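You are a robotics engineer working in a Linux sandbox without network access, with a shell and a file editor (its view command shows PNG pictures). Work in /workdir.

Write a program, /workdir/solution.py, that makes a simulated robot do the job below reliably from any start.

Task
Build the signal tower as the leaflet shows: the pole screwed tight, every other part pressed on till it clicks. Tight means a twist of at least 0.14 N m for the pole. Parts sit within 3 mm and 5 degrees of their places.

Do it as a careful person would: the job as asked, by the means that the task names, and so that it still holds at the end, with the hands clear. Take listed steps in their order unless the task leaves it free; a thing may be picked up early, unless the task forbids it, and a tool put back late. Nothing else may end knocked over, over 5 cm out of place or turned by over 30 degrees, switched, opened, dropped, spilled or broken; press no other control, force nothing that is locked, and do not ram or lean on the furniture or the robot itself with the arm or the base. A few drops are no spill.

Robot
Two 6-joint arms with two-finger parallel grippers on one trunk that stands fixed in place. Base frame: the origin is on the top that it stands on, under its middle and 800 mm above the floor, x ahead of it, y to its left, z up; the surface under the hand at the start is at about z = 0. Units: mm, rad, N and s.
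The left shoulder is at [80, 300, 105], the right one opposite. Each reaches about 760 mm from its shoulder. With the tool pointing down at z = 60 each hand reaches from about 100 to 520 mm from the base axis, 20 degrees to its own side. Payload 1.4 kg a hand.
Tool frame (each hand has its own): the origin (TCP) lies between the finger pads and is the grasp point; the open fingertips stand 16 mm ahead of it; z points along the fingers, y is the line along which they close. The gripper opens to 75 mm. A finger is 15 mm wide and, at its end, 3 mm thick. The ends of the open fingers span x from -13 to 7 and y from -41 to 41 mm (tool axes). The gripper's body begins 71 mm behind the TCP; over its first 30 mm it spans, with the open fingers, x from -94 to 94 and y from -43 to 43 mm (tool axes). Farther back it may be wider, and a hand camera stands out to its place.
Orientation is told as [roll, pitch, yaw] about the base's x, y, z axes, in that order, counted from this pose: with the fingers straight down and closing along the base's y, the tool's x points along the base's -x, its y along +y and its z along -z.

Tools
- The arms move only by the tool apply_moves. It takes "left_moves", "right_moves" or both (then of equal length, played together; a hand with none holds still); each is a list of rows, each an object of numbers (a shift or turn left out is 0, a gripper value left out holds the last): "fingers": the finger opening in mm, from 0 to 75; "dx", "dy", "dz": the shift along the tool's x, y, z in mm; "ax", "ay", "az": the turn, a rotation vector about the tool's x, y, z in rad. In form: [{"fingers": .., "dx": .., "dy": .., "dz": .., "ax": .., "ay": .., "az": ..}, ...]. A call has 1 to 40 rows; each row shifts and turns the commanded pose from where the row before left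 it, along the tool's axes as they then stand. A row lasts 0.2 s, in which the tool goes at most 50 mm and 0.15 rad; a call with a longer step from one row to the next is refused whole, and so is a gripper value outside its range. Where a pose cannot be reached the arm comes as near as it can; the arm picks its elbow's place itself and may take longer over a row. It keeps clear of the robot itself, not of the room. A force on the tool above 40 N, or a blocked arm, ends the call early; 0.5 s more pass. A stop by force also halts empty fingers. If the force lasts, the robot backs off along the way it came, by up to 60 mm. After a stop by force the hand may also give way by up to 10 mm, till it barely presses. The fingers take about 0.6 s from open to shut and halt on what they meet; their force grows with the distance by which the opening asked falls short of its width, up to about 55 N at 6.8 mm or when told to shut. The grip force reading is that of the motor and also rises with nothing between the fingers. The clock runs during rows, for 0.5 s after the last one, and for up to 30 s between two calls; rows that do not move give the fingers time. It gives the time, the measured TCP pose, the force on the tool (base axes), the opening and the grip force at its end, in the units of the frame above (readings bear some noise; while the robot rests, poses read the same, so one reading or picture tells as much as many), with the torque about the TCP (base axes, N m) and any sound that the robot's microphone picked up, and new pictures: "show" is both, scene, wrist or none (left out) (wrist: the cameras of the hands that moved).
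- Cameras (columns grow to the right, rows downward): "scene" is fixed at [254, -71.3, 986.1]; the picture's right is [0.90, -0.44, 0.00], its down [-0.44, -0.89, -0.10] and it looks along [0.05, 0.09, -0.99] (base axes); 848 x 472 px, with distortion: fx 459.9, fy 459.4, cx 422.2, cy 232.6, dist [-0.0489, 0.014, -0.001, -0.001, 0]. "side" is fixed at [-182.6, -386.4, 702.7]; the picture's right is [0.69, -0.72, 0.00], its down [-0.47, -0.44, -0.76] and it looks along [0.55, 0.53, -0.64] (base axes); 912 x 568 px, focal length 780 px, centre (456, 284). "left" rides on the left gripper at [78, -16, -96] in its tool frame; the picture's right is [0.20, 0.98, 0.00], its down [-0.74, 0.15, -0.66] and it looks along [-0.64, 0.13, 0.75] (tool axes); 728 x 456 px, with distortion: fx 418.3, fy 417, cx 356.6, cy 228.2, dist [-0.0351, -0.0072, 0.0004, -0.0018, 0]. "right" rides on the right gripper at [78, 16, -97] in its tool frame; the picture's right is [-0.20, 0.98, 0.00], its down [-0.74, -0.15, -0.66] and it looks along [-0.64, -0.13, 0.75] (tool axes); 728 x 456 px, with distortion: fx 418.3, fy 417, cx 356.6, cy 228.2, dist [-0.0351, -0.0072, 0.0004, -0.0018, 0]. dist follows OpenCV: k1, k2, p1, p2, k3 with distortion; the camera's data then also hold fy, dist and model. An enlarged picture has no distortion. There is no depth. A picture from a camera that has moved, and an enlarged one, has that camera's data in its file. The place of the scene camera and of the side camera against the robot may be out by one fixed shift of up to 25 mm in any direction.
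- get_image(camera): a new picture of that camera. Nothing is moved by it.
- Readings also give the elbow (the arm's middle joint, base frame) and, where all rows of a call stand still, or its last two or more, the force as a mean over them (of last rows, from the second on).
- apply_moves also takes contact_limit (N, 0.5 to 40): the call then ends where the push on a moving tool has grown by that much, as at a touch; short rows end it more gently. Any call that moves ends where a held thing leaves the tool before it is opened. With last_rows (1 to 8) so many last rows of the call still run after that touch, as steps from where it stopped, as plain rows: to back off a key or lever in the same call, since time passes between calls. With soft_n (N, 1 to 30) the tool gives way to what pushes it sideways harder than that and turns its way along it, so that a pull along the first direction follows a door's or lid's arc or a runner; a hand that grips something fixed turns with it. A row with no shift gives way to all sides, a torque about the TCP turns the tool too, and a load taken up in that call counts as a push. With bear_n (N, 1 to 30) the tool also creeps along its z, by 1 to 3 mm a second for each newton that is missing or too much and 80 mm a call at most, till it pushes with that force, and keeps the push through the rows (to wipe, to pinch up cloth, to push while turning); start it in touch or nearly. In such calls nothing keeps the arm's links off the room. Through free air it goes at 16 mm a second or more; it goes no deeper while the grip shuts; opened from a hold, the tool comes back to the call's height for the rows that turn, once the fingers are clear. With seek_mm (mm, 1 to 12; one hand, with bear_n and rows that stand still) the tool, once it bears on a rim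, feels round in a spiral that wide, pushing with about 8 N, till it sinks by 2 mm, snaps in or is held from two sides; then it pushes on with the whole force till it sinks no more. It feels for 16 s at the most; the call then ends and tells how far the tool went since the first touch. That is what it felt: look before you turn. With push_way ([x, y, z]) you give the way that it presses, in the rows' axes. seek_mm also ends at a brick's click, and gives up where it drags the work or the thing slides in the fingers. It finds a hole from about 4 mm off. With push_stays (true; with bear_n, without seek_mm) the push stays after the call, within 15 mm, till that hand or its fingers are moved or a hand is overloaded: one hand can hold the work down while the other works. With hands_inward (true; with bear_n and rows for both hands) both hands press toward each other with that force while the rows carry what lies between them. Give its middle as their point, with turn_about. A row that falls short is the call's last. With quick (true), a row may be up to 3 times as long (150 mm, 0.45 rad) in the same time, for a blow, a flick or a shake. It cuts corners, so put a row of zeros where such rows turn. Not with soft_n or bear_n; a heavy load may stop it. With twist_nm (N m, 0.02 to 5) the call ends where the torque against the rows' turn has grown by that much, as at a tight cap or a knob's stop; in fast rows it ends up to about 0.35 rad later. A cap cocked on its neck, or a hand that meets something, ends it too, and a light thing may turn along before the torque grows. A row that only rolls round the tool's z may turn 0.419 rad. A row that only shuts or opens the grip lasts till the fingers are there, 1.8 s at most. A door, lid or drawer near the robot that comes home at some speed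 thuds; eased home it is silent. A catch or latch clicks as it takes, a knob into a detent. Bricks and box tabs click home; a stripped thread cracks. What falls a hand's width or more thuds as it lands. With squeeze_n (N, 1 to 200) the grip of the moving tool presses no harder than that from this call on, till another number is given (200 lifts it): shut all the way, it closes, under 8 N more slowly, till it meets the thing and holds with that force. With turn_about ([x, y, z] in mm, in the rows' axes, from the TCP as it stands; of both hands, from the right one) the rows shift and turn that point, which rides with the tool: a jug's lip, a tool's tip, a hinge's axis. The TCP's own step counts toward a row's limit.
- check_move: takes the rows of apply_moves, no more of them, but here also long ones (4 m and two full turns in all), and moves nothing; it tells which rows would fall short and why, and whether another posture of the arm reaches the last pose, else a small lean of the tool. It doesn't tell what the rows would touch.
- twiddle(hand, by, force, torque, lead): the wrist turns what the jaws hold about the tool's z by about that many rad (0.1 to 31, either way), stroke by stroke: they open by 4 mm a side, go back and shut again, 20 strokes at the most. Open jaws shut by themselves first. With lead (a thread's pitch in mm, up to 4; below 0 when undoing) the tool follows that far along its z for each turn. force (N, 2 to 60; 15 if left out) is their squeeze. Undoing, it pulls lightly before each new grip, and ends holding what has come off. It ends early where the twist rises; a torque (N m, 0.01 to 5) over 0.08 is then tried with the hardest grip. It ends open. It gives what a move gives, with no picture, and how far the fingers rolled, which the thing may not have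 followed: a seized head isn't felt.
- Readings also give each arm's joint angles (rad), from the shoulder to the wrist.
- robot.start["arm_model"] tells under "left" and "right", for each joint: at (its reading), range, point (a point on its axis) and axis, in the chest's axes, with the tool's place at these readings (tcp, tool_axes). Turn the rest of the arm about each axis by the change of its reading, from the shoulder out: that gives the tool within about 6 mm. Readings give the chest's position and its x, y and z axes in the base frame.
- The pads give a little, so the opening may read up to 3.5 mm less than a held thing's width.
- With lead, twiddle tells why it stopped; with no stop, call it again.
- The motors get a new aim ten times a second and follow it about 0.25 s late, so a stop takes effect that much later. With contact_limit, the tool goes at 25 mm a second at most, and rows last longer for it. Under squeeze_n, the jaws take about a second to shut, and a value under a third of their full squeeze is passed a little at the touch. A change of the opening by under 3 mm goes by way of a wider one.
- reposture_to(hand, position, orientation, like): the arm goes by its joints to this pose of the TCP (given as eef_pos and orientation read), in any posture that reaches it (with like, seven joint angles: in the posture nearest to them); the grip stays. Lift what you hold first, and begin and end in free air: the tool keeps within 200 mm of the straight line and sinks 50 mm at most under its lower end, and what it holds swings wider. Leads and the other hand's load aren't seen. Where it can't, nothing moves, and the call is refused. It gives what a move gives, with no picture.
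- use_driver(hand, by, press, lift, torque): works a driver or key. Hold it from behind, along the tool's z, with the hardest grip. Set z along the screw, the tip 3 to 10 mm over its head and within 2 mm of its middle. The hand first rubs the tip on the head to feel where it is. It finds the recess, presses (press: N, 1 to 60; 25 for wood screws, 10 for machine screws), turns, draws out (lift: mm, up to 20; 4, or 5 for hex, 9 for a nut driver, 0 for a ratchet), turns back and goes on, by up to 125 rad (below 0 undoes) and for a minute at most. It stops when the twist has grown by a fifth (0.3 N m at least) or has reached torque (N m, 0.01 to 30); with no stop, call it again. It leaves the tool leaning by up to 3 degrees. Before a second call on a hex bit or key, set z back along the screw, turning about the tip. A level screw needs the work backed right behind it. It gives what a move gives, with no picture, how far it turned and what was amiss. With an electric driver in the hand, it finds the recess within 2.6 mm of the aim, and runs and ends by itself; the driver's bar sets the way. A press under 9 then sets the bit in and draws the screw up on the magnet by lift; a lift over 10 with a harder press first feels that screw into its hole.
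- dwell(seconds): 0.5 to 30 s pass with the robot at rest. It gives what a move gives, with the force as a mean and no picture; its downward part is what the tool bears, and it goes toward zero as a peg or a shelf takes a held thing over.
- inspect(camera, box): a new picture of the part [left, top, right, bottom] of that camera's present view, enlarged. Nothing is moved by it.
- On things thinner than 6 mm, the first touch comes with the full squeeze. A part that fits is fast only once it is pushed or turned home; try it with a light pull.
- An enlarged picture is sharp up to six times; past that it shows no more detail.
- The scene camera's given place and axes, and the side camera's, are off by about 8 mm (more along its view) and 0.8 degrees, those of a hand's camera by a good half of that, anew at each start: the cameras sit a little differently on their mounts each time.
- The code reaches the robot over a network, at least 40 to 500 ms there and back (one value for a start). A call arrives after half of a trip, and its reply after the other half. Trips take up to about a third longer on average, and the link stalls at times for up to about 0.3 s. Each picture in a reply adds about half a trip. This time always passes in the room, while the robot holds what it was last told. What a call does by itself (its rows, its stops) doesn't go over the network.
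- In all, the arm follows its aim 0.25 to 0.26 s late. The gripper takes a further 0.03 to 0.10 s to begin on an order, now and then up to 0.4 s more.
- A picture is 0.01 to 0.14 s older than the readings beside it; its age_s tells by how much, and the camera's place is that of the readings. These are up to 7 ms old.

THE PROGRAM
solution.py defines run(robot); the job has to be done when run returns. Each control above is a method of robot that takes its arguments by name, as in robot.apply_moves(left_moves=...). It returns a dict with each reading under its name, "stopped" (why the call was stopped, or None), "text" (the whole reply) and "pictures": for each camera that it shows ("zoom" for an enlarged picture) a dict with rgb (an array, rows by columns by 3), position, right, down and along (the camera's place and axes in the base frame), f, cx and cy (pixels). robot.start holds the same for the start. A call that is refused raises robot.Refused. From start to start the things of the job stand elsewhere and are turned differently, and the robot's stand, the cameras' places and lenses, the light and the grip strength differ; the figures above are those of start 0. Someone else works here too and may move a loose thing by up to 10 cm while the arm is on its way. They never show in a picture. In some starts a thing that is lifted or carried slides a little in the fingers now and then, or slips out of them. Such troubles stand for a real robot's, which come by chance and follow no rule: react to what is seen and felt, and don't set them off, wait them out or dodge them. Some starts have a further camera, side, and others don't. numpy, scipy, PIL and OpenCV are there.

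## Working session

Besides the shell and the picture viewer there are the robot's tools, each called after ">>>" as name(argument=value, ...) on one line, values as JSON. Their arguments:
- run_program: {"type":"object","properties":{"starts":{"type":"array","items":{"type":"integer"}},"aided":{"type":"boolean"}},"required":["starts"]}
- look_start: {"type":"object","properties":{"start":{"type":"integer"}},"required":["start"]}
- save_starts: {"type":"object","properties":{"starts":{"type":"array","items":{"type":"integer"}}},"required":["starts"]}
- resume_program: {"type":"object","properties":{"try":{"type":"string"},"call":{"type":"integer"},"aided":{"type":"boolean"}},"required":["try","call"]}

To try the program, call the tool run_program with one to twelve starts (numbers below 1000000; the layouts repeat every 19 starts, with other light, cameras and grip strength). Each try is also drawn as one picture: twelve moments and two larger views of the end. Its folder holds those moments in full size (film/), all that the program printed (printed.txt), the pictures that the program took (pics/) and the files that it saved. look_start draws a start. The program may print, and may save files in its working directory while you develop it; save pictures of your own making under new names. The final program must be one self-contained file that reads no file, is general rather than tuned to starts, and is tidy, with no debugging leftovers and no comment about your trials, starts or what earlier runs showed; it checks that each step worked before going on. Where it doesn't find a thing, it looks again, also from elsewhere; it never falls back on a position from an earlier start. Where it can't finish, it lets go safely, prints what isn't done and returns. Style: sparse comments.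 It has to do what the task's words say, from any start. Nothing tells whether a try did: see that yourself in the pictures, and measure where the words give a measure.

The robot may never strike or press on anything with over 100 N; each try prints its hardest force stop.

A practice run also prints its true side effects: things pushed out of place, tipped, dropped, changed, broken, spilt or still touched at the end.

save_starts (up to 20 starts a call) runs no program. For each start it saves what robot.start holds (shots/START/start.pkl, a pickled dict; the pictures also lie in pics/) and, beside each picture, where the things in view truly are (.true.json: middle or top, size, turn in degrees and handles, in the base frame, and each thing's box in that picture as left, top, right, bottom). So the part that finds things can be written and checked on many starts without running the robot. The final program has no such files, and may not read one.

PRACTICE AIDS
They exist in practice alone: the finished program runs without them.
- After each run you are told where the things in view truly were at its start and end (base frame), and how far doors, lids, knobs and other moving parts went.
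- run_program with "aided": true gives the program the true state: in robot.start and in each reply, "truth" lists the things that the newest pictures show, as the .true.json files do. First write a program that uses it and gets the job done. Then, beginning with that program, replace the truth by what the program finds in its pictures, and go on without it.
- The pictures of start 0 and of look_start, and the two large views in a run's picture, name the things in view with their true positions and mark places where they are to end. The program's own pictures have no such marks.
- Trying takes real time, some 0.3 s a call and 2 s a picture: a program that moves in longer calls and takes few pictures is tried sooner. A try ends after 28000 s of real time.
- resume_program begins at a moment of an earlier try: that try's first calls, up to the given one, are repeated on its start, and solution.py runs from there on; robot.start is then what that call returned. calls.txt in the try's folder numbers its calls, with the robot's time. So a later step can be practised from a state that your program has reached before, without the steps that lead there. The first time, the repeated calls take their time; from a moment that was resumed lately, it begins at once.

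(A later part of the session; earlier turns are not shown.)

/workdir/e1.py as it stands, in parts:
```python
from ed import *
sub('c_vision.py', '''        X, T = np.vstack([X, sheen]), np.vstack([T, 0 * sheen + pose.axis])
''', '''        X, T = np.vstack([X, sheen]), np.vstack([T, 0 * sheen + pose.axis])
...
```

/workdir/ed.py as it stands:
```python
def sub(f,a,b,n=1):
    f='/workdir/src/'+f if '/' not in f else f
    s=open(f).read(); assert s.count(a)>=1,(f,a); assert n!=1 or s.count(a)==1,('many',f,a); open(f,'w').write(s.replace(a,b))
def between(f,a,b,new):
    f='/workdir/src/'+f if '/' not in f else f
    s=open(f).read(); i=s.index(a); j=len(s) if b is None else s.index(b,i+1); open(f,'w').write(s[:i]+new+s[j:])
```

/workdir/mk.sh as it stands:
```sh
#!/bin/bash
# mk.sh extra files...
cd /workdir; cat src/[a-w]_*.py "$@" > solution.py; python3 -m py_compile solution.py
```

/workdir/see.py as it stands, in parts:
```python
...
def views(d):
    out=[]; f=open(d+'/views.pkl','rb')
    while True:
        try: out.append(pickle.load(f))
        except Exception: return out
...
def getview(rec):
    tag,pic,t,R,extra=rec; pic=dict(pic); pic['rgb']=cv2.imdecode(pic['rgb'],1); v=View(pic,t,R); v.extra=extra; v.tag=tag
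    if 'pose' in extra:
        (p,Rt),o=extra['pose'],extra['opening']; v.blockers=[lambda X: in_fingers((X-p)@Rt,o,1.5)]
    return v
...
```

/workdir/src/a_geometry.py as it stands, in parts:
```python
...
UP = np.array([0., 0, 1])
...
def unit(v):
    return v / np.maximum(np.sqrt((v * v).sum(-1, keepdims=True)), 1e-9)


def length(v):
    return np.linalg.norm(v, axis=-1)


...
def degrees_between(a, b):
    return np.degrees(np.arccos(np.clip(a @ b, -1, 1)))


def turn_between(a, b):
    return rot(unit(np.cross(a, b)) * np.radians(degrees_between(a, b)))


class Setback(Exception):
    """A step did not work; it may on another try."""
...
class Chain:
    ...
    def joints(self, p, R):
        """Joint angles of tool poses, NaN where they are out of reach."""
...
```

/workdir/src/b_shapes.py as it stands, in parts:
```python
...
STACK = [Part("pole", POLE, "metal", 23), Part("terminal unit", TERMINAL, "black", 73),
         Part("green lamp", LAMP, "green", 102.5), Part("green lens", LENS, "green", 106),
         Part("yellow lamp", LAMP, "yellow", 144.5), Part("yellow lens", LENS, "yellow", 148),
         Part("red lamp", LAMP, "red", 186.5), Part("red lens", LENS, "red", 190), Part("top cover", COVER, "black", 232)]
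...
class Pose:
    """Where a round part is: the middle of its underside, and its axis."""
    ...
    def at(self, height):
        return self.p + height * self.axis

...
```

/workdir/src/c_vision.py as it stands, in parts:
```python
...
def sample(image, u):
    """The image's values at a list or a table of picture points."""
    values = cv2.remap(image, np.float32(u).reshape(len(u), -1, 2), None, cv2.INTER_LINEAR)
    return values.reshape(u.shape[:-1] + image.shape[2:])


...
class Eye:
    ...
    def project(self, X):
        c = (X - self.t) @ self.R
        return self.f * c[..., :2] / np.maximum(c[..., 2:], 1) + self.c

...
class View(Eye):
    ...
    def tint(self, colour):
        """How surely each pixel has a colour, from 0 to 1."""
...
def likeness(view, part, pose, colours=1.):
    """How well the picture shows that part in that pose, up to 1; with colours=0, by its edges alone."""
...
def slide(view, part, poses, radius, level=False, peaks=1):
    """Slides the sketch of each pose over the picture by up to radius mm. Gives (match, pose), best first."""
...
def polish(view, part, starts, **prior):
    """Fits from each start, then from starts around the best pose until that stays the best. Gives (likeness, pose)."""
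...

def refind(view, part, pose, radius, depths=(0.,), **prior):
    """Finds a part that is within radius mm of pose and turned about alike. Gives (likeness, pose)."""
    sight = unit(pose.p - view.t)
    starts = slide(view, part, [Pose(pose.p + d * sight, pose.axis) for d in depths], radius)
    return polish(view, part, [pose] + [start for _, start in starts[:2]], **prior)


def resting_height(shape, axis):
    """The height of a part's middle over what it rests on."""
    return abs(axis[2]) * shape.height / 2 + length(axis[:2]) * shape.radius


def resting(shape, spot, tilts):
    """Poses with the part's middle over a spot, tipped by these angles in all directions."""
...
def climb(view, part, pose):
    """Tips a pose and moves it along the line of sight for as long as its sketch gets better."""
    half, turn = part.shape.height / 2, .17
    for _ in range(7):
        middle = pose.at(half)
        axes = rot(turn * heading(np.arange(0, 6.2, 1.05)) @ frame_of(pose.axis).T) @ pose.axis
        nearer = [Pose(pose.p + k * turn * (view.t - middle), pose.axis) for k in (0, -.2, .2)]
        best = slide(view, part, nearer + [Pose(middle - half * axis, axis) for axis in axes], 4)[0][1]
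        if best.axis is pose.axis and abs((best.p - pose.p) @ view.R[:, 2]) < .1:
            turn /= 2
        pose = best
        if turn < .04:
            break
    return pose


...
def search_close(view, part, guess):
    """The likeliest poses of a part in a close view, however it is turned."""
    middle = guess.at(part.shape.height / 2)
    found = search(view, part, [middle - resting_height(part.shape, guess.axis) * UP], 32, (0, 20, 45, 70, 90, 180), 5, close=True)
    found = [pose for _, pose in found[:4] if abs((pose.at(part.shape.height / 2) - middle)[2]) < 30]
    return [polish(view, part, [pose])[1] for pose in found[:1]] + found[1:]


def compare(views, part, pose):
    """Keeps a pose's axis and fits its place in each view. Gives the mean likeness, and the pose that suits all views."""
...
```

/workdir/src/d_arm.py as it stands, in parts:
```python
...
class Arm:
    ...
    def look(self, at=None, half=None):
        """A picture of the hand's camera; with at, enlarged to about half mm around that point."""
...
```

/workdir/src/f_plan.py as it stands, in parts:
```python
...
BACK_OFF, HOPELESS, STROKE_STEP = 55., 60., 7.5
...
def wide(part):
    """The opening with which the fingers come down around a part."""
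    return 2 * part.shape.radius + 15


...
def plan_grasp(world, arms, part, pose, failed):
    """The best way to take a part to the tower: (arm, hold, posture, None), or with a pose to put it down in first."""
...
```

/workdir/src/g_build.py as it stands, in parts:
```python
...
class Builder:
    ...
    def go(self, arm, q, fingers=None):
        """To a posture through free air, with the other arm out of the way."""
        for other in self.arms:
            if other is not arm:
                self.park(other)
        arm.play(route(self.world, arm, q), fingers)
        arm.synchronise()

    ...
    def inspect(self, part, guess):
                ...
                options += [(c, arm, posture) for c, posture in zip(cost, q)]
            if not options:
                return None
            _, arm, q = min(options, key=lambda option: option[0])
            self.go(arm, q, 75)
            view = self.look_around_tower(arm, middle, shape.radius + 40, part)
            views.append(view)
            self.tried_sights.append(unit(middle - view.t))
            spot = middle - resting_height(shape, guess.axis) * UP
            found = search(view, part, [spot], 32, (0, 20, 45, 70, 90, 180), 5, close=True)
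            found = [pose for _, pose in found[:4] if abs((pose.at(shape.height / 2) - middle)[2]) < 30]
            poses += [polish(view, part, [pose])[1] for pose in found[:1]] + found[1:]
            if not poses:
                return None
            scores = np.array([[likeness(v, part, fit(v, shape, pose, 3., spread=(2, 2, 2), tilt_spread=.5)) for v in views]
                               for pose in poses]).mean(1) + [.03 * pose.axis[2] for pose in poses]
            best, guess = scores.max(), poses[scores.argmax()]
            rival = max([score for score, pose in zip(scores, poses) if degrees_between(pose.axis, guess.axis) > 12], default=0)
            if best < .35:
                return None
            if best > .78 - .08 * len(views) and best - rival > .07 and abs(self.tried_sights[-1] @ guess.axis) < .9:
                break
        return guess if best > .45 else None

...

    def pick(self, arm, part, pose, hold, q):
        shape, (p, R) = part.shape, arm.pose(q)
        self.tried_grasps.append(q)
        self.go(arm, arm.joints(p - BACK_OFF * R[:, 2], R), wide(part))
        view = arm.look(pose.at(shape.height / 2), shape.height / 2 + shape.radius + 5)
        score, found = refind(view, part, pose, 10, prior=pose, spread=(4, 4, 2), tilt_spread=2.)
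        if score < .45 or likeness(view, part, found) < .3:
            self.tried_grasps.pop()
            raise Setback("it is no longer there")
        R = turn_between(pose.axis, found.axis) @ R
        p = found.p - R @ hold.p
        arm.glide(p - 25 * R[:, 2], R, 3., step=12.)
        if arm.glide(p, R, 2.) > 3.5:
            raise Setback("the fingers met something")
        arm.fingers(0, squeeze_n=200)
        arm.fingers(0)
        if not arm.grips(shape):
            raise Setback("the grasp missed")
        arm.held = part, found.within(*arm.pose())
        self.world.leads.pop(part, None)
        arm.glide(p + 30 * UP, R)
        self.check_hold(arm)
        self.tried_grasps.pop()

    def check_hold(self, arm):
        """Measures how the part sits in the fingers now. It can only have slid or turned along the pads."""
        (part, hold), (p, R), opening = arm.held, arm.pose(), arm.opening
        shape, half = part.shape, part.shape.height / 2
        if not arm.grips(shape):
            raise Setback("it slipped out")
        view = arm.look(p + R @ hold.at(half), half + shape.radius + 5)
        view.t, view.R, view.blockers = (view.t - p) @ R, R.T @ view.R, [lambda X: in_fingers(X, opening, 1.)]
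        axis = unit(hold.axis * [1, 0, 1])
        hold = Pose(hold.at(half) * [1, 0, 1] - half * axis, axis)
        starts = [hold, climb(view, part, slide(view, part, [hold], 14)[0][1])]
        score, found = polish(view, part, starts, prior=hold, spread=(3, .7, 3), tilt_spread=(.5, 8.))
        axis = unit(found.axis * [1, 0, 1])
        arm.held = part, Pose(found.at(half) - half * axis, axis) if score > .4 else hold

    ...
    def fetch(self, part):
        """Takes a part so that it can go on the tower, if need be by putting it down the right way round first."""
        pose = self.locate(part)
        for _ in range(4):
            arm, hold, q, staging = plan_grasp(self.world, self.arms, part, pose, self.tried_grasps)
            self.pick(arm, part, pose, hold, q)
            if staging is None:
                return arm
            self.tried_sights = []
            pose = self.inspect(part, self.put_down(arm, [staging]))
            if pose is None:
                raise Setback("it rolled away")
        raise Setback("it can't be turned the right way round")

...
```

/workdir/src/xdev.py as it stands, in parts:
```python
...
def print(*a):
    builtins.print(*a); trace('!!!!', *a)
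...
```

```bash
cd /workdir && export OMP_NUM_THREADS=1 OPENBLAS_NUM_THREADS=1; cat > e2.py <<'EOF'
from ed import *
between('g_build.py', '''            spot = middle - resting_height(shape, guess.axis) * UP
''', '''            if best < .35:''', '''            poses += search_close(view, part, guess)
            if not poses:
                return None
            ranked = sorted(((score + .03 * pose.axis[2], pose) for score, pose in (compare(views, part, p) for p in poses)), key=lambda r: -r[0])
            best, guess = ranked[0]
            rival = max([score for score, pose in ranked if degrees_between(pose.axis, guess.axis) > 12], default=0)
''')
between('g_build.py', '''    def pick(self, arm, part, pose, hold, q):''', '''        R = turn_between(pose.axis, found.axis) @ R''', '''    def approach(self, arm, part, pose, q):
        """Stops short of a grasp and gives the part's pose as seen from there."""
        shape, (p, R) = part.shape, arm.pose(q)
        self.go(arm, arm.joints(p - BACK_OFF * R[:, 2], R), wide(part))
        view = arm.look(pose.at(shape.height / 2), shape.height / 2 + shape.radius + 8)
        score, found = refind(view, part, pose, 10, prior=pose, spread=(4, 4, 2), tilt_spread=2.)
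        if score < .68:
            other_score, other = refind(view, part, pose, 16, (-8, 0, 8), tip=True, prior=pose, spread=(8, 8, 8), tilt_spread=10.)
            if other_score > score + .07:
                score, found = other_score, other
        if score < .45 or likeness(view, part, found) < .3:
            raise Setback("it is no longer there")
        return found

    def pick(self, arm, part, found, hold, R):
        shape = part.shape
''')
sub('g_build.py', '''        R = turn_between(pose.axis, found.axis) @ R
        p = found.p - R @ hold.p
''', '''        p = found.p - R @ hold.p
''')
sub('g_build.py', '''        self.check_hold(arm)
        self.tried_grasps.pop()
''', '''        self.check_hold(arm)
''')
sub('g_build.py', '''        for _ in range(4):
            arm, hold, q, staging = plan_grasp(self.world, self.arms, part, pose, self.tried_grasps)
            self.pick(arm, part, pose, hold, q)
''', '''        for _ in range(7):
            arm, hold, q, staging = plan_grasp(self.world, self.arms, part, pose, self.tried_grasps)
            planned, pose = pose, self.approach(arm, part, pose, q)
            if degrees_between(planned.axis, pose.axis) > 6:
                continue
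            self.tried_grasps.append(q)
            self.pick(arm, part, pose, hold, turn_between(planned.axis, pose.axis) @ arm.pose(q)[1])
            self.tried_grasps.pop()
''')
sub('c_vision.py', '''def refind(view, part, pose, radius, depths=(0.,), **prior):
    """Finds a part that is within radius mm of pose and turned about alike. Gives (likeness, pose)."""
    sight = unit(pose.p - view.t)
    starts = slide(view, part, [Pose(pose.p + d * sight, pose.axis) for d in depths], radius)
    return polish(view, part, [pose] + [start for _, start in starts[:2]], **prior)
''', '''def refind(view, part, pose, radius, depths=(0.,), tip=False, **prior):
    """Finds a part that is within radius mm of pose and turned about alike, or tipped a bit. Gives (likeness, pose)."""
    sight = unit(pose.p - view.t)
    starts = slide(view, part, [Pose(pose.p + d * sight, pose.axis) for d in depths], radius)
    return polish(view, part, [pose] + [climb(view, part, start) if tip else start for _, start in starts[:2]], **prior)
''')
sub('g_build.py', '''        starts = [hold, climb(view, part, slide(view, part, [hold], 14)[0][1])]
        score, found = polish(view, part, starts, prior=hold, spread=(3, .7, 3), tilt_spread=(.5, 8.))
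''', '''        score, found = refind(view, part, hold, 14, tip=True, prior=hold, spread=(3, .7, 3), tilt_spread=(.5, 8.))
''')
EOF
python e2.py; ./mk.sh src/xdev.py; python -c "import solution" && echo ok; grep -n "def inspect" -A36 src/g_build.py
```

```text
ok
90:    def inspect(self, part, guess):
91-        """Looks at a part closely, from up to three sides. Gives its pose, or None if it isn't there."""
92-        shape, views, poses = part.shape, [], []
93-        for _ in range(3):
94-            middle, options = guess.at(shape.height / 2), []
95-            for arm in self.arms:
96-                q, sight = viewpoints(self.world, arm, middle, (190, 230, 290), part)
97-                cost = (2 * abs(sight[:, 2] + .78) + 4 * ramp(abs(sight @ guess.axis), .3 if guess.tilt > 60 else .78, 1)
98-                        + length(arm.pose(q)[0] - middle) / 100 + .3 * length(q[:, 4:]) + .5 * length(q - arm.q)
99-                        + sum(5 * ramp(sight @ other, .75, 1) for other in self.tried_sights[-4:]))
100-                options += [(c, arm, posture) for c, posture in zip(cost, q)]
101-            if not options:
102-                return None
103-            _, arm, q = min(options, key=lambda option: option[0])
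104-            self.go(arm, q, 75)
105-            view = self.look_around_tower(arm, middle, shape.radius + 40, part)
106-            views.append(view)
107-            self.tried_sights.append(unit(middle - view.t))
108-            poses += search_close(view, part, guess)
109-            if not poses:
110-                return None
111-            ranked = sorted(((score + .03 * pose.axis[2], pose) for score, pose in (compare(views, part, p) for p in poses)), key=lambda r: -r[0])
112-            best, guess = ranked[0]
113-            rival = max([score for score, pose in ranked if degrees_between(pose.axis, guess.axis) > 12], default=0)
114-            if best < .35:
115-                return None
116-            if best > .78 - .08 * len(views) and best - rival > .07 and abs(self.tried_sights[-1] @ guess.axis) < .9:
117-                break
118-        return guess if best > .45 else None
119-
120-    def sweep(self, part):
121-        """Looks over the table with the hands' cameras, first where the tower hides it from above."""
122-        world, half = self.world, part.shape.height / 2
123-        spots = [world.foot + [20, 90, 0], world.foot + [20, -90, 0], *np.transpose(grid((400., 220.), (280, 60, -160), [0]))]
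124-        for spot in spots:
125-            options = [(sight[2] + .1 * length(q - arm.q), arm, q) for arm in self.arms
126-                       for q, sight in zip(*viewpoints(world, arm, spot, (300, 380)))]
```

>>> run_program(starts=[11,12,13,14,15,16,17,18,5,8,9,10], aided=true)

```text
start 11: the simulator could not run this start; take another

start 12: the simulator could not run this start; take another

start 13: the simulator could not run this start; take another

start 14: the simulator could not run this start; take another

start 15: the simulator could not run this start; take another

start 16: the simulator could not run this start; take another

start 17: the simulator could not run this start; take another

start 18: the simulator could not run this start; take another

start 5: the simulator could not run this start; take another

start 8: the simulator could not run this start; take another

start 9: the simulator could not run this start; take another

start 10: the simulator could not run this start; take another
```

```bash
cd /workdir; ls -dt runs/* | head -5; df -h /workdir /tmp | cat; du -sh runs; free -m; ps aux --sort=-%cpu | head -5 | cut -c1-160; wc solution.py
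```

```text
runs/022_start10
runs/022_start5
runs/022_start9
runs/022_start17
runs/022_start18
Filesystem      Size  Used Avail Use% Mounted on
/dev/vda        252G  5.0G   77G   7% /
/dev/vda        252G  5.0G   77G   7% /
3.2G	runs
               total        used        free      shared  buff/cache   available
Mem:            3987         284        3798          13          56        3702
Swap:              0           0           0
USER       PID %CPU %MEM    VSZ   RSS TTY      STAT START   TIME COMMAND
root         1  0.5  0.3  67864 13312 ?        S<Ll 17:20   1:51 /process_api --firecracker-init --addr 0.0.0.0:2024 --max-ws-buffer-size 32768 --block-local-co
root      6593  0.0  0.0      0     0 ?        I    22:20   0:00 [kworker/0:1-events_power_efficient]
root       444  0.0  0.0   5544  1072 ?        Sl   17:20   0:05 line_io_tools/binary_backend --uid 1000 --gid 1000 --startup-timeout 60 --env {"AWS_CA_BUNDLE":
 1660 11173 85727 solution.py
```

```bash
cd /workdir && for d in runs/022_*; do echo "$d: $(ls $d | tr '\n' ' ') $(wc -l < $d/trace.txt 2>/dev/null) $(stat -c %y $d/trace.txt 2>/dev/null | cut -c12-19)"; done; tail -n 3 runs/022_start11/trace.txt runs/022_start5/trace.txt 2>/dev/null | cut -c1-200; dmesg 2>/dev/null | tail -8 | cut -c1-200
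```

```text
runs/022_start10: marks.pkl pics printed.txt solution.py trace.txt views.pkl  68 22:25:22
runs/022_start11: marks.pkl pics printed.txt solution.py trace.txt views.pkl  189 22:25:29
runs/022_start12: marks.pkl pics printed.txt solution.py trace.txt views.pkl  110 22:25:28
runs/022_start13: marks.pkl pics printed.txt solution.py trace.txt views.pkl  182 22:25:28
runs/022_start14: marks.pkl pics printed.txt solution.py trace.txt views.pkl  166 22:25:28
runs/022_start15: marks.pkl pics printed.txt solution.py trace.txt views.pkl  121 22:25:29
runs/022_start16: marks.pkl pics printed.txt solution.py trace.txt views.pkl  71 22:25:25
runs/022_start17: marks.pkl pics printed.txt solution.py trace.txt views.pkl  96 22:25:29
runs/022_start18: marks.pkl pics printed.txt solution.py trace.txt views.pkl  134 22:25:29
runs/022_start5: marks.pkl pics printed.txt solution.py trace.txt views.pkl  95 22:25:29
runs/022_start8: marks.pkl pics printed.txt solution.py trace.txt views.pkl  180 22:25:29
runs/022_start9: marks.pkl pics printed.txt solution.py trace.txt views.pkl  69 22:25:26
==> runs/022_start11/trace.txt <==
  #228 386s l stroke<screw [325.5  36.   62.8] lag [-3  3 -3  3  3 -2] F [-0.4, 0.3, 0.1] Mz 0.01 op 23.8 35.1  
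  #229 387s l stroke<screw [325.5  36.2  62.9] lag [-3  3 -2  2  3  1] F [0.0, -0.4, 0.5] Mz 0.02 op 39.7 0.0  
  #230 390s l screw<persist [324.1  35.9  66.4] lag [ -4  12 -11   4   1  -2] F [0.3, 0.3, 0.4] Mz -0.01 op 39.7 0.2  

==> runs/022_start5/trace.txt <==
  #137 236s l stroke<screw [228.2  74.7  62.5] lag [-1  2 17 -5 -3 -4] F [-0.8, -2.1, 3.8] Mz 0.02 op 24.0 32.5  
  #138 238s l stroke<screw [228.2  74.7  62.7] lag [ 0  0  1 -1  0  0] F [0.1, -0.6, -0.1] Mz 0.05 op 24.0 32.3  
  #139 239s l stroke<screw [228.3  74.8  62.7] lag [ 0  0  1 -1 -1 -2] F [-0.6, 0.7, 0.0] Mz -0.01 op 39.8 0.2  
```

```bash
cd /workdir && grep -l '!!!!' runs/022_*/trace.txt; for s in 9 10 16; do echo "== $s"; grep -v "^  #.*\(tour\|park\)" runs/022_start$s/trace.txt | grep -v "refind foot" | tail -n 22 | sed -E 's/ +/ /g; s/\[ /[/g; s/ \]/]/g' | cut -c1-230; done
```

```text
runs/022_start15/trace.txt
runs/022_start16/trace.txt
== 9
 inspect pole (array([177.2, 172.4, 20.6]), 89, array([-1.3, 2.7, -2.2])) truth (array([171., 171., 13.]), 90)
 plan pole 1.5s left slant 90.0 [-28. 0. 10.] q [-24. -13. 139. 49. -14. 21.] pick [0.] mount [inf] ('staging', array([215.5, 126.8, 12.3]), array([-0.5, -0.9, 0.]))
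 #90 187s l approach<fetch [182.9 191.6 85.3] lag [-9 5 6 -8 -4 16] F [-0.4, 0.3, 0.1] Mz 0.01 op 39.8 0.1 
 view 33 refind pole 0.7s [-2.5 -1. -3.8] turned 1.0 edges 0.55 like 0.55
 view 33 refind pole 1.3s [-2.1 -1.6 -6.3] turned 0.8 edges 0.63 like 0.63
 #93 192s l pick<fetch [177.1 181.2 46.2] lag [-9 11 3 -7 4 6] F [0.3, 0.7, 1.5] Mz -0.05 op 39.8 0.1 
 #94 193s l pick<fetch [177.3 173.2 22.6] lag [-2 5 10 -7 6 2] F [0.3, -0.1, 0.4] Mz -0.02 op 39.8 0.1 
 #95 195s l pick<fetch [176.9 173. 22.6] lag [0 5 9 -7 6 2] F [0.8, 0.0, 0.4] Mz 0.01 op 23.8 52.4 
 #96 196s l pick<fetch [176.9 173. 22.6] lag [0 5 9 -7 6 2] F [0.6, 0.2, 1.1] Mz -0.04 op 23.8 52.8 
 #97 198s l pick<fetch [177.6 173.5 55.3] lag [5 -11 -6 -1 4 -6] F [0.2, -0.8, -0.4] Mz 0.03 op 23.8 53.5 
 view 34 refind pole 1.3s [-0.3 -0.4 0.8] turned 0.2 edges 0.68 like 0.68
 view 34 hold [-0.3 -0.7 0.9] slant 90.4 -> 90.5 y -0.3 edges 0.68
 #99 203s l put_down<fetch [201.2 100.8 54.7] lag [-3 5 7 -6 3 6] F [-0.4, 0.5, -1.0] Mz -0.06 op 23.8 53.3 
 #101 206s l put_down<fetch [200. 101.9 22.6] lag [-6 7 22 -25 7 11] F [-0.3, 1.1, 6.0] Mz 0.0 op 23.8 52.9 
 #102 208s l let_go<put_down [200.5 101.7 18.7] lag [-5 3 10 -4 4 10] F [-0.1, -0.1, 0.3] Mz 0.01 op 39.8 0.1 
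 #103 210s l back_off<let_go [200.9 102.8 73.] lag [-1 -10 -15 10 2 -4] F [0.4, 0.2, -1.2] Mz -0.02 op 39.8 0.0 
 #104 213s l inspect<fetch [185.7 102. 86.2] lag [-3 6 8 -7 2 -7] F [0.9, -0.2, 0.7] Mz 0.01 op 74.6 0.1 
 view 35 search pole 2.9s [(0.66, 90), (0.57, 97), (0.56, 56), (0.51, 55), (0.48, 75)]
 #107 223s l inspect<fetch [198.4 90.5 89.8] lag [0 6 14 -9 8 -8] F [0.6, 0.0, 1.3] Mz 0.03 op 74.6 0.0 
 view 36 search pole 2.9s [(0.65, 89), (0.65, 89), (0.51, 81), (0.46, 21), (0.44, 90)]
 inspect pole (array([200.9, 99.8, 14.4]), 89, array([0.9, -0.2, 2.])) truth (array([196., 101., 13.]), 90)
 plan pole 0.6s right slant 50.0 [-21.4 0. 28.] q [73. 14. 119. 9. -8. -10.] pick [0.] mount [2.9] None
== 10
 view 32 search pole 2.8s [(0.68, 90), (0.67, 90), (0.48, 68), (0.45, 41), (0.44, 43)]
 inspect pole (array([174.9, 203.6, 20.4]), 89, array([1.3, 2.6, -0.6])) truth (array([176., 204., 12.]), 90)
 plan pole 1.6s left slant 100.0 [-27.6 0. 5.1] q [-22. -7. 136. 60. -6. 30.] pick [0.] mount [inf] ('staging', array([346.8, 135.5, 12.3]), array([-0.9, -0.5, 0.]))
 #96 189s l approach<fetch [191.8 207.1 84.9] lag [-4 7 1 3 -6 4] F [0.0, 0.3, 0.6] Mz -0.01 op 39.9 0.0 
 view 33 refind pole 0.7s [-0.5 -0.9 -3.] turned 0.5 edges 0.60 like 0.60
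 view 33 refind pole 1.4s [-0.4 -0.7 -5.4] turned 0.0 edges 0.65 like 0.65
 #99 194s l pick<fetch [182.1 204.9 48.8] lag [-4 5 2 -2 -7 8] F [-1.0, 0.9, 1.0] Mz -0.02 op 39.9 0.0 
 #100 194s l pick<fetch [182. 204.8 51.] lag [1 -10 -16 7 -3 2] F [0.5, 0.1, -1.3] Mz -0.01 op 39.9 0.0 
 #101 196s l pick<fetch [179.7 203.4 26.] lag [-4 4 13 -5 -6 5] F [0.2, -0.1, 0.7] Mz -0.03 op 39.9 0.0 
 #102 198s l pick<fetch [179.2 203.2 25.9] lag [-1 2 13 -7 -6 5] F [0.1, 0.3, 1.0] Mz -0.01 op 23.9 50.1 
 #103 199s l pick<fetch [179.2 203. 25.9] lag [0 2 13 -7 -6 4] F [0.0, 0.1, 1.7] Mz -0.01 op 23.9 49.9 
 #104 201s l pick<fetch [179.9 204. 56.3] lag [2 -10 -14 13 -6 -2] F [0.2, 0.3, -1.6] Mz -0.01 op 23.9 49.9 
 view 34 refind pole 1.0s [-0.1 -0.5 2.9] turned 0.8 edges 0.75 like 0.75
 view 34 hold [-0.1 -1. 2.4] slant 100.2 -> 99.4 y -0.5 edges 0.75
 #106 205s l put_down<fetch [326.3 122.1 57.6] lag [4 8 9 -2 -8 1] F [0.6, -0.2, -0.7] Mz -0.01 op 23.9 50.6 
 #108 208s l put_down<fetch [324. 123.7 25.1] lag [3 19 12 -13 -11 1] F [-0.1, 0.6, 3.6] Mz -0.01 op 23.9 49.9 
 #109 210s l let_go<put_down [323.6 123.4 22.2] lag [4 13 7 -5 -9 -1] F [-0.2, -0.3, 0.8] Mz -0.03 op 39.7 0.1 
 #110 212s l back_off<let_go [330.7 128.2 76.4] lag [3 -13 -10 3 5 -8] F [-0.5, 0.3, -1.0] Mz 0.05 op 39.7 0.0 
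 #111 215s l inspect<fetch [308.2 124.1 80.7] lag [0 -16 9 -3 5 -12] F [1.2, -0.9, 0.9] Mz -0.02 op 74.8 0.0 
 view 35 search pole 3.1s [(0.44, 39), (0.43, 73), (0.42, 112), (0.42, 66), (0.41, 93)]
 #114 224s l inspect<fetch [319.9 90.6 105.8] lag [0 14 -14 7 1 11] F [-1.8, 1.0, -0.5] Mz -0.01 op 74.8 0.0 
 view 36 search pole 3.4s [(0.51, 29), (0.49, 44), (0.49, 21), (0.47, 69), (0.47, 44)]
== 16
 view 32 refind pole 1.5s [3. -2.3 -0.9] turned 1.3 edges 0.65 like 0.65
 #93 176s r pick<fetch [155.6 261.9 45.9] lag [9 12 -9 -14 -16 -11] F [0.8, -1.3, 0.2] Mz 0.02 op 40.4 0.1 
 #94 177s r pick<fetch [152.7 266.4 42.6] lag [0 0 0 0 0 0] F [-1.5, -1.5, -0.2] Mz 0.03 op 40.4 0.0 ['right hand out of reach, approached as far as the arm can: row 2 (row 2: the arm would meet the other arm; short by 3.0 mm and 
!!!! putting on the pole: a pose is out of reach
 #95 178s r recover<persist [152.8 266.7 42.5] lag [0 -1 -1 4 -1 1] F [-0.6, -2.2, 0.5] Mz 0.01 op 55.1 0.1 
 #96 180s r back_off<recover [179.1 235.2 69.8] lag [-9 -23 3 41 12 20] F [0.3, 0.9, -0.5] Mz -0.03 op 55.1 0.1 
 survey view 33 3s foot [229.3 38.8 0.] leaflet [470. 82. 0.] gain (1.01-0.027j)
 pole 0.71 [144 287] 92 | terminal unit 0.66 [283 305] 1 | green lamp 0.76 [399 354] 1 | green lens 0.78 [313 -95] 1 | yellow lamp 0.89 [435 298] 1 | yellow lens 0.71 [145 -222] 91 | red lamp 0.86 [363 230] 1 | red lens 0.69 [456 
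 #108 208s r inspect<locate [202.1 218.1 89.1] lag [-4 21 -11 6 5 1] F [0.4, 1.4, 0.8] Mz 0.0 op 74.9 0.1 
 view 34 search pole 2.8s [(0.56, 90), (0.56, 90), (0.43, 66), (0.43, 99), (0.4, 70)]
 #111 218s r inspect<locate [138.9 241.8 195.5] lag [0 0 0 0 0 0] F [0.5, -0.1, -0.3] Mz 0.03 op 74.9 0.0 ['right hand out of reach, approached as far as the arm can: row 21 (row 21: the arm would meet the other arm; short by 26.0
 inspect pole None truth (array([139., 283., 12.]), 90)
!!!! putting on the pole: a pose is out of reach
 #112 220s r recover<persist [138.7 241.9 195.7] lag [0 -2 4 -2 0 0] F [0.3, -0.1, -0.3] Mz -0.01 op 74.9 0.1 
 survey view 35 2s foot [229.3 38.8 0.] leaflet [470. 82. 0.] gain (1.01-0.027j)
 pole 0.71 [144 287] 92 | terminal unit 0.66 [283 305] 1 | green lamp 0.76 [399 354] 1 | green lens 0.78 [313 -95] 1 | yellow lamp 0.89 [435 298] 1 | yellow lens 0.71 [145 -222] 91 | red lamp 0.86 [363 230] 1 | red lens 0.69 [456 
 #123 244s r inspect<locate [139.4 241.5 122.] lag [3 6 -2 1 6 -8] F [-0.6, -0.8, 0.0] Mz 0.01 op 74.9 0.0 
 view 36 search pole 3.2s [(0.6, 90), (0.59, 97), (0.52, 72), (0.52, 72), (0.5, 87)]
 #126 255s r inspect<locate [157.2 138.8 101.] lag [-2 -1 15 -1 7 5] F [-0.2, -0.4, 1.8] Mz -0.02 op 74.9 0.0 
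 view 37 search pole 3.1s [(0.65, 91), (0.64, 89), (0.6, 88), (0.57, 85), (0.52, 89)]
 inspect pole (array([145.9, 286.7, 20.9]), 90, array([2. , 0.5, 1.5])) truth (array([139., 283., 12.]), 90)
 plan pole 1.4s right slant -120.0 [24.2 0. -4.] q [76. 55. 51. 51. 36. 104.] pick [4.2] mount [inf] ('staging', array([360. , -51. , 12.3]), array([0., 1., 0.]))
```

```bash
cd /workdir && export OMP_NUM_THREADS=1 OPENBLAS_NUM_THREADS=1; grep -h "out of reach" runs/022_start1[56]/trace.txt | cut -c1-420; grep -v "^  #.*\(tour\|park\|stroke\)" runs/022_start15/trace.txt | grep -v "refind foot" | sed -n '8,40p' | sed -E 's/ +/ /g; s/\[ /[/g; s/ \]/]/g' | cut -c1-230; python see.py r22_10 32 33 35 36 r22_16 0 34 36 37 r22_15 0 31 32 33 -c 4 -z .7
```

```text
  #94 177s r pick<fetch [152.7 266.4  42.6] lag [0 0 0 0 0 0] F [-1.5, -1.5, -0.2] Mz 0.03 op 40.4 0.0  ['right hand out of reach, approached as far as the arm can: row 2 (row 2: the arm would meet the other arm; short by 3.0 mm and 0.0 rad)']
!!!! putting on the pole: a pose is out of reach
  #111 218s r inspect<locate [138.9 241.8 195.5] lag [0 0 0 0 0 0] F [0.5, -0.1, -0.3] Mz 0.03 op 74.9 0.0  ['right hand out of reach, approached as far as the arm can: row 21 (row 21: the arm would meet the other arm; short by 26.0 mm and 0.035 rad)']
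!!!! putting on the pole: a pose is out of reach
 survey view 30 3s foot [386.4 9.4 0.] leaflet [512. 12. 0.] gain (1+0j)
 pole 0.53 [255 371] 3 | terminal unit 0.72 [360 144] 1 | green lamp 0.60 [409 210] 3 | green lens 0.76 [369 -219] 1 | yellow lamp 0.85 [501 138] 1 | yellow lens 0.89 [383 -126] 1 | red lamp 0.73 [229 235] 5 | red lens 0.86 [238 4
 #80 168s l inspect<locate [232.9 356.8 104.5] lag [-6 -6 10 11 9 7] F [-0.3, 0.4, 0.6] Mz 0.01 op 74.9 0.0 
 view 31 search pole 4.0s [(0.53, 45), (0.49, 28), (0.42, 70), (0.39, 50), (0.39, 76)]
 #83 180s l inspect<locate [251.1 357.4 118.6] lag [5 10 12 -7 4 -9] F [0.3, -0.3, 0.3] Mz 0.02 op 74.9 0.1 
 view 32 search pole 3.4s [(0.44, 18), (0.44, 38), (0.41, 62), (0.39, 30), (0.36, 22)]
 #86 196s l inspect<locate [259.3 341.8 128.9] lag [-4 5 8 -7 2 14] F [-0.2, -0.5, -0.8] Mz -0.01 op 74.9 0.0 
 view 33 search pole 3.3s [(0.57, 19), (0.48, 29), (0.47, 17), (0.47, 38), (0.42, 33)]
 inspect pole None truth (array([303., 303., 13.]), 89)
!!!! putting on the pole: it is not in sight
 #89 208s l recover<persist [259.4 341.3 128.] lag [-2 5 4 -4 2 9] F [0.1, 0.3, 0.4] Mz -0.01 op 74.9 0.1 
 #90 209s l back_off<recover [256.9 340.1 155.3] lag [4 10 -13 5 0 -6] F [-0.5, -1.3, -0.5] Mz 0.0 op 74.9 0.1 
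 survey view 34 13s foot [386.4 9.4 0.] leaflet [512. 12. 0.] gain (1+0j)
 terminal unit 0.72 [360 144] 1 | green lamp 0.60 [409 210] 3 | green lens 0.76 [369 -219] 1 | yellow lamp 0.85 [501 138] 1 | yellow lens 0.89 [383 -126] 1 | red lamp 0.73 [229 235] 5 | red lens 0.86 [238 46] 1 | top cover 0.97 [2
 #98 237s l inspect<locate [249.4 364.6 85.] lag [-5 12 5 -4 -7 -6] F [-0.5, -0.5, 1.0] Mz -0.02 op 74.9 0.0 
 view 35 search pole 3.3s [(0.73, 89), (0.5, 88), (0.5, 74), (0.49, 93), (0.44, 92)]
 inspect pole (array([305.8, 301.7, 12.9]), 89, array([-3.1, 7.1, -5.7])) truth (array([303., 303., 13.]), 89)
 plan pole 0.5s left slant 60.0 [-32.9 0. 29.] q [12. 6. 123. 58. -29. -103.] pick [0.9] mount [3.9] None
 #101 246s l approach<fetch [307.3 339.5 73.4] lag [1 9 6 -2 8 -8] F [-0.1, 0.0, 1.2] Mz -0.01 op 40.3 0.2 
 view 36 refind pole 0.5s [-1.8 -0.1 0.7] turned 0.4 edges 0.71 like 0.68
 #104 250s l pick<fetch [303.9 326.6 43.3] lag [-8 10 9 -7 -6 10] F [-0.9, 0.5, 0.8] Mz -0.01 op 40.3 0.1 
 #105 252s l pick<fetch [302.2 314.1 20.7] lag [-8 11 4 -7 -8 11] F [0.0, -0.1, 1.2] Mz -0.01 op 40.3 0.0 
 #106 253s l pick<fetch [303.5 314.4 22.6] lag [-7 0 -7 -2 -8 9] F [-0.1, 0.6, -0.6] Mz 0.04 op 40.3 0.0 
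 #107 255s l pick<fetch [303.7 314.4 22.6] lag [-5 2 -8 0 -9 8] F [-0.6, 0.2, -0.5] Mz -0.01 op 23.6 55.8 
 #108 257s l pick<fetch [303.8 314.4 22.6] lag [-5 1 -7 0 -9 8] F [-0.2, 0.6, -0.8] Mz -0.01 op 23.6 55.6 
 #109 259s l pick<fetch [303.2 313.8 51.4] lag [-2 -11 -14 8 -10 4] F [-0.1, 0.0, -1.4] Mz -0.02 op 23.6 55.8 
 view 37 refind pole 0.9s [0.2 -0.5 0.6] turned 0.3 edges 0.77 like 0.77
 view 37 hold [0.1 -1.1 0.6] slant 60.2 -> 60.1 y -0.6 edges 0.77
 #111 266s l sight_tower<mount [364.2 -42.9 92.4] lag [3 9 -13 1 26 -8] F [-0.6, 1.1, -0.5] Mz 0.03 op 23.6 55.8 
 view 38 refind pole 0.8s [-0.1 -0.4 0.1] turned 0.3 edges 0.77 like 0.77
 view 38 hold [-0.1 0. 0.1] slant 60.1 -> 60.0 y -0.6 edges 0.77
 #115 272s l mount<add [379.1 7.2 83.4] lag [5 -18 10 -10 26 -8] F [0.0, -2.2, -0.2] Mz 0.0 op 23.6 55.7 
 #116 273s l mount<add [379.5 6.8 85.1] lag [2 -17 -11 -5 22 -6] F [0.6, 0.2, -2.3] Mz -0.01 op 23.6 56.4 
```

View /workdir/v/see.png

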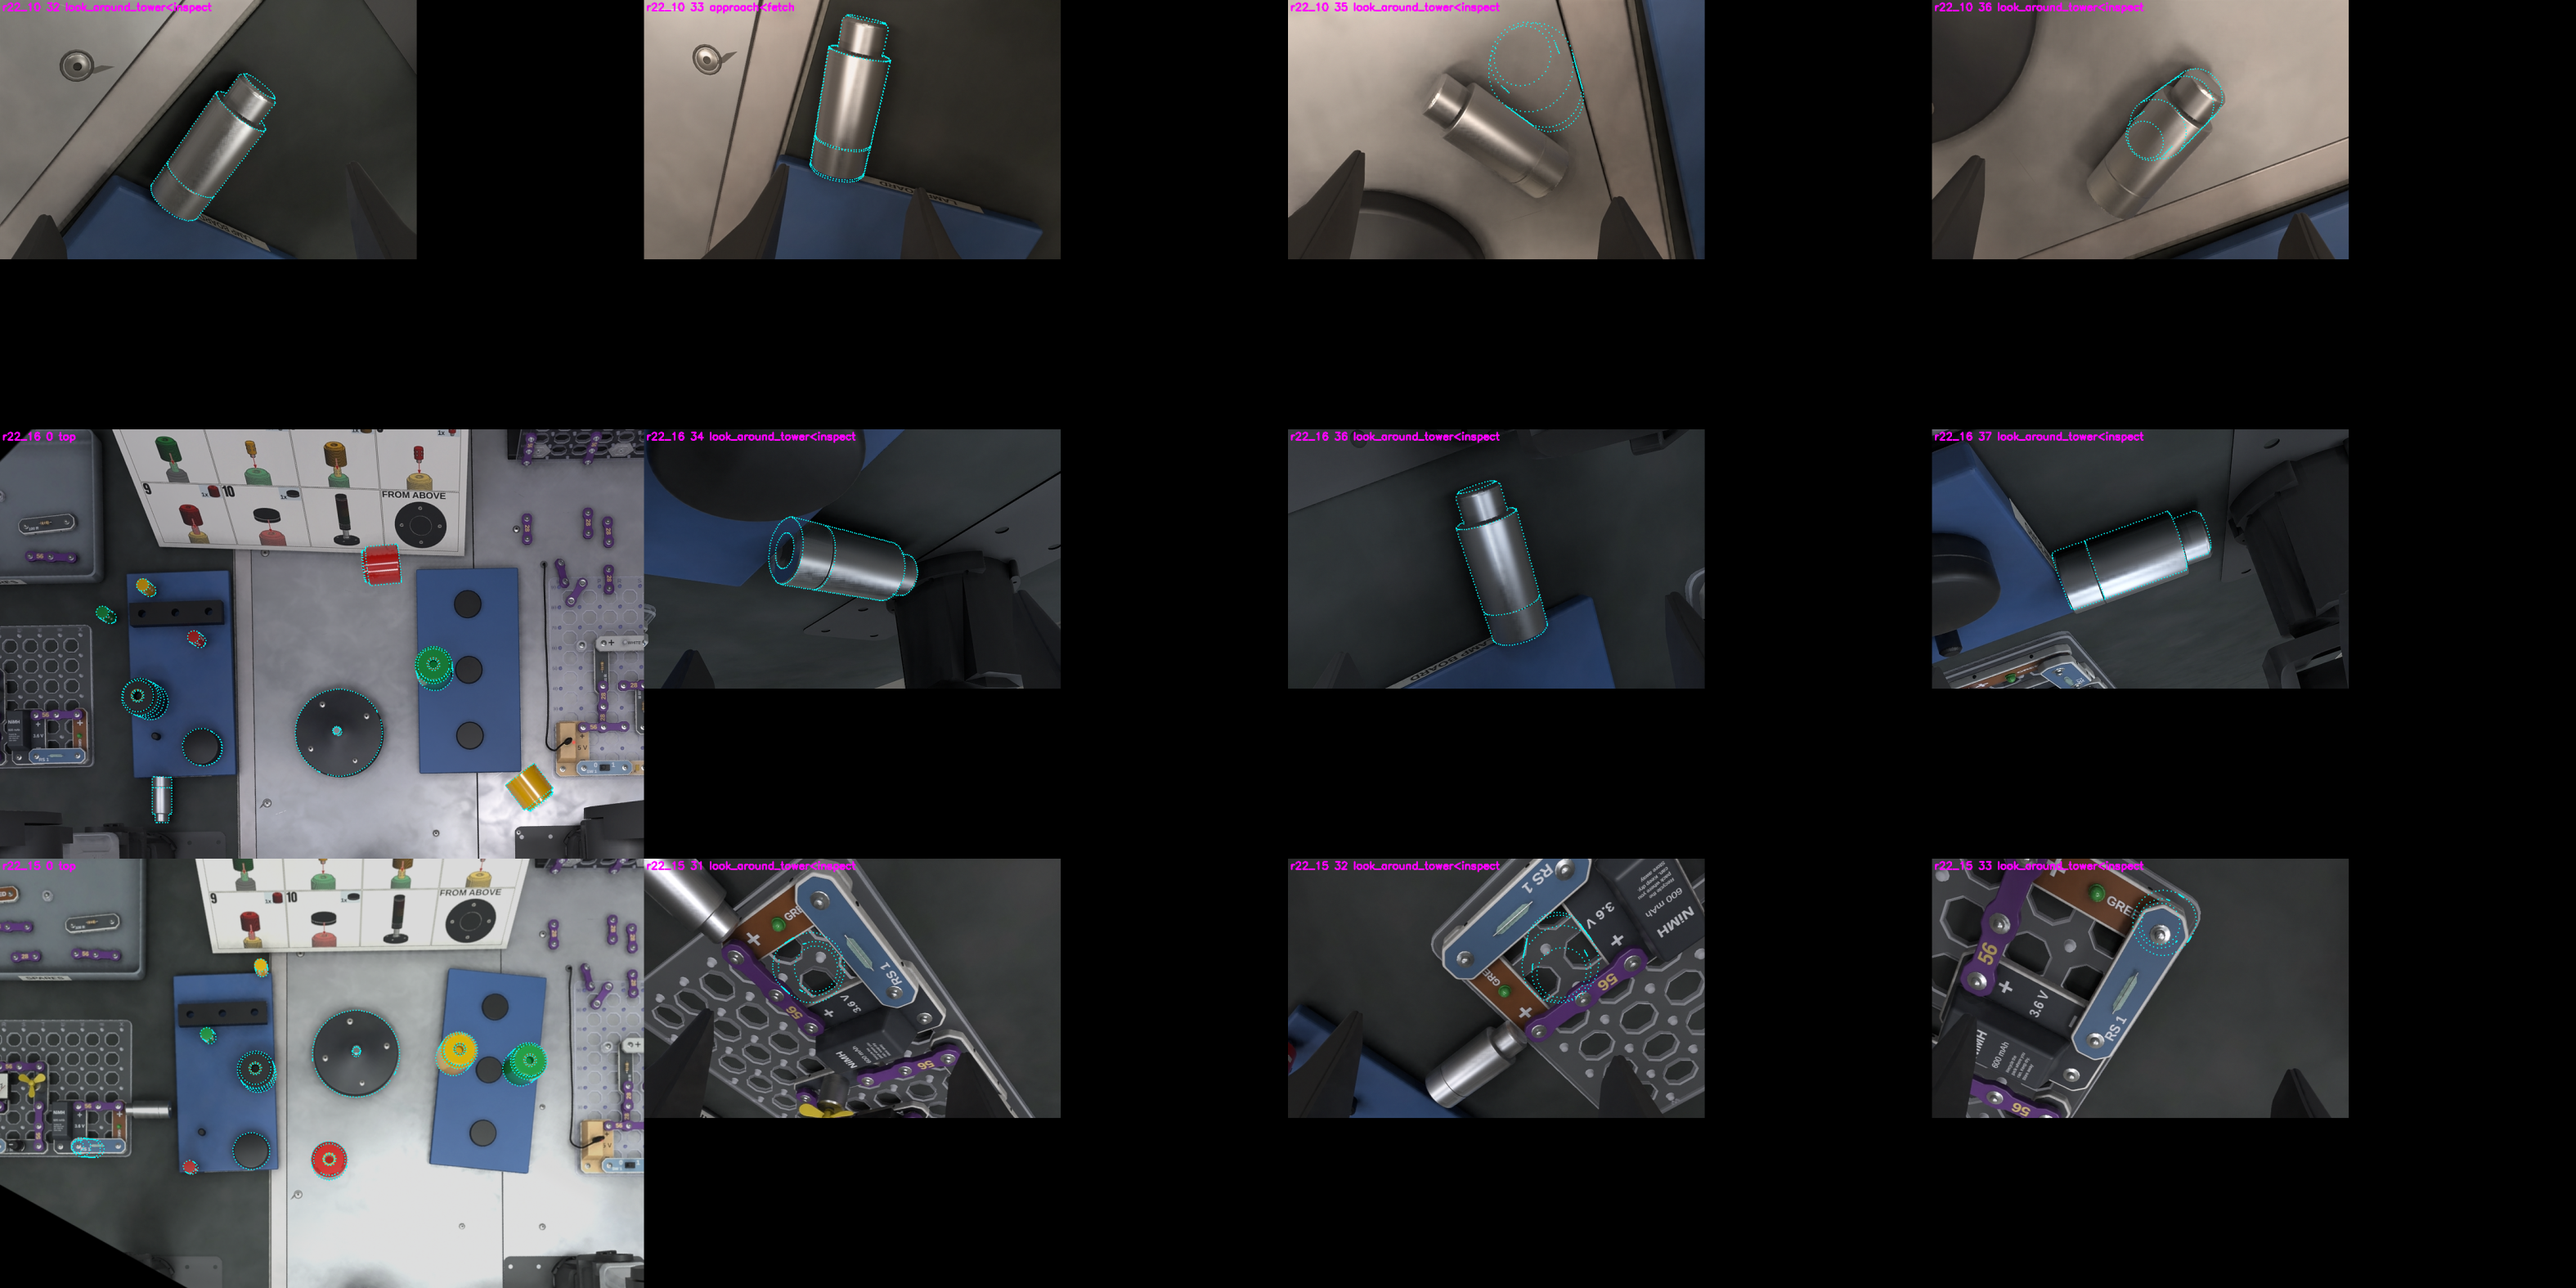

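```bash
cd /workdir && export OMP_NUM_THREADS=1 OPENBLAS_NUM_THREADS=1; cat > an62.py <<'EOF'
from see import *
import time
V=views('runs/022_start10'); part=STACK[0]
g=Pose(np.array([346.8,135.5,12.3]),unit(np.array([-.866,-.5,0])))
for n in (35,36):
    v=getview(V[n]); t=time.time()
    s,p=refind(v,part,g,25,tip=True); print(n,round(s,2),round(likeness(v,part,p),2),p.at(31),p.axis,time.time()-t)
    u=v.project(p.at(np.arange(5,50,5)[:,None])); print(sample(v.rgb,u).mean(0), sample(v.tint('metal'),u), np.median(v.rgb.reshape(-1,3),0))
    sl=slide(v,part,resting(part.shape,g.at(31)*[1,1,0],(0,20,45,70,90,180)),32,level=True,peaks=2)
    print([(round(s,2),round(q.tilt),round(degrees_between(q.axis,p.axis)),round(length(q.at(31)-p.at(31)))) for s,q in sl[:14]])
    print(slide(v,part,[p],5)[0][0], [ (round(s,2),round(degrees_between(q.axis,p.axis))) for s,q in sl if q.tilt==90][:3])
EOF
python an62.py
```

```text
35 0.54 0.54 [320.58 119.52  13.9 ] [-0.87 -0.5   0.  ] 1.3089025020599365
[191.89 178.22 167.22] [1. 1. 1. 1. 1. 1. 1. 1. 1.] [109.  97.  91.]
[(0.35, 90, 6, 6), (0.35, 70, 151, 15), (0.33, 70, 158, 14), (0.32, 90, 174, 8), (0.31, 90, 6, 8), (0.29, 90, 6, 14), (0.29, 90, 174, 17), (0.29, 45, 56, 38), (0.29, 70, 158, 19), (0.29, 70, 159, 15), (0.28, 90, 174, 9), (0.27, 70, 151, 20), (0.26, 45, 49, 26), (0.25, 90, 162, 5)]
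0.36401790380477905 [(0.35, 6), (0.32, 174), (0.31, 6)]
36 0.6 0.6 [319.73 121.56  14.18] [-0.86 -0.5   0.01] 1.1088199615478516
[104.22  96.    88.22] [1. 1. 1. 1. 1. 1. 1. 1. 1.] [111. 100.  93.]
[(0.32, 45, 52, 19), (0.31, 90, 6, 2), (0.3, 70, 159, 11), (0.3, 45, 52, 28), (0.29, 90, 6, 3), (0.28, 20, 97, 26), (0.28, 90, 174, 4), (0.28, 70, 153, 12), (0.27, 45, 133, 19), (0.27, 70, 21, 15), (0.27, 90, 174, 5), (0.27, 20, 85, 27), (0.26, 45, 46, 26), (0.25, 90, 30, 52)]
0.39873355627059937 [(0.31, 6), (0.29, 6), (0.28, 174)]
```

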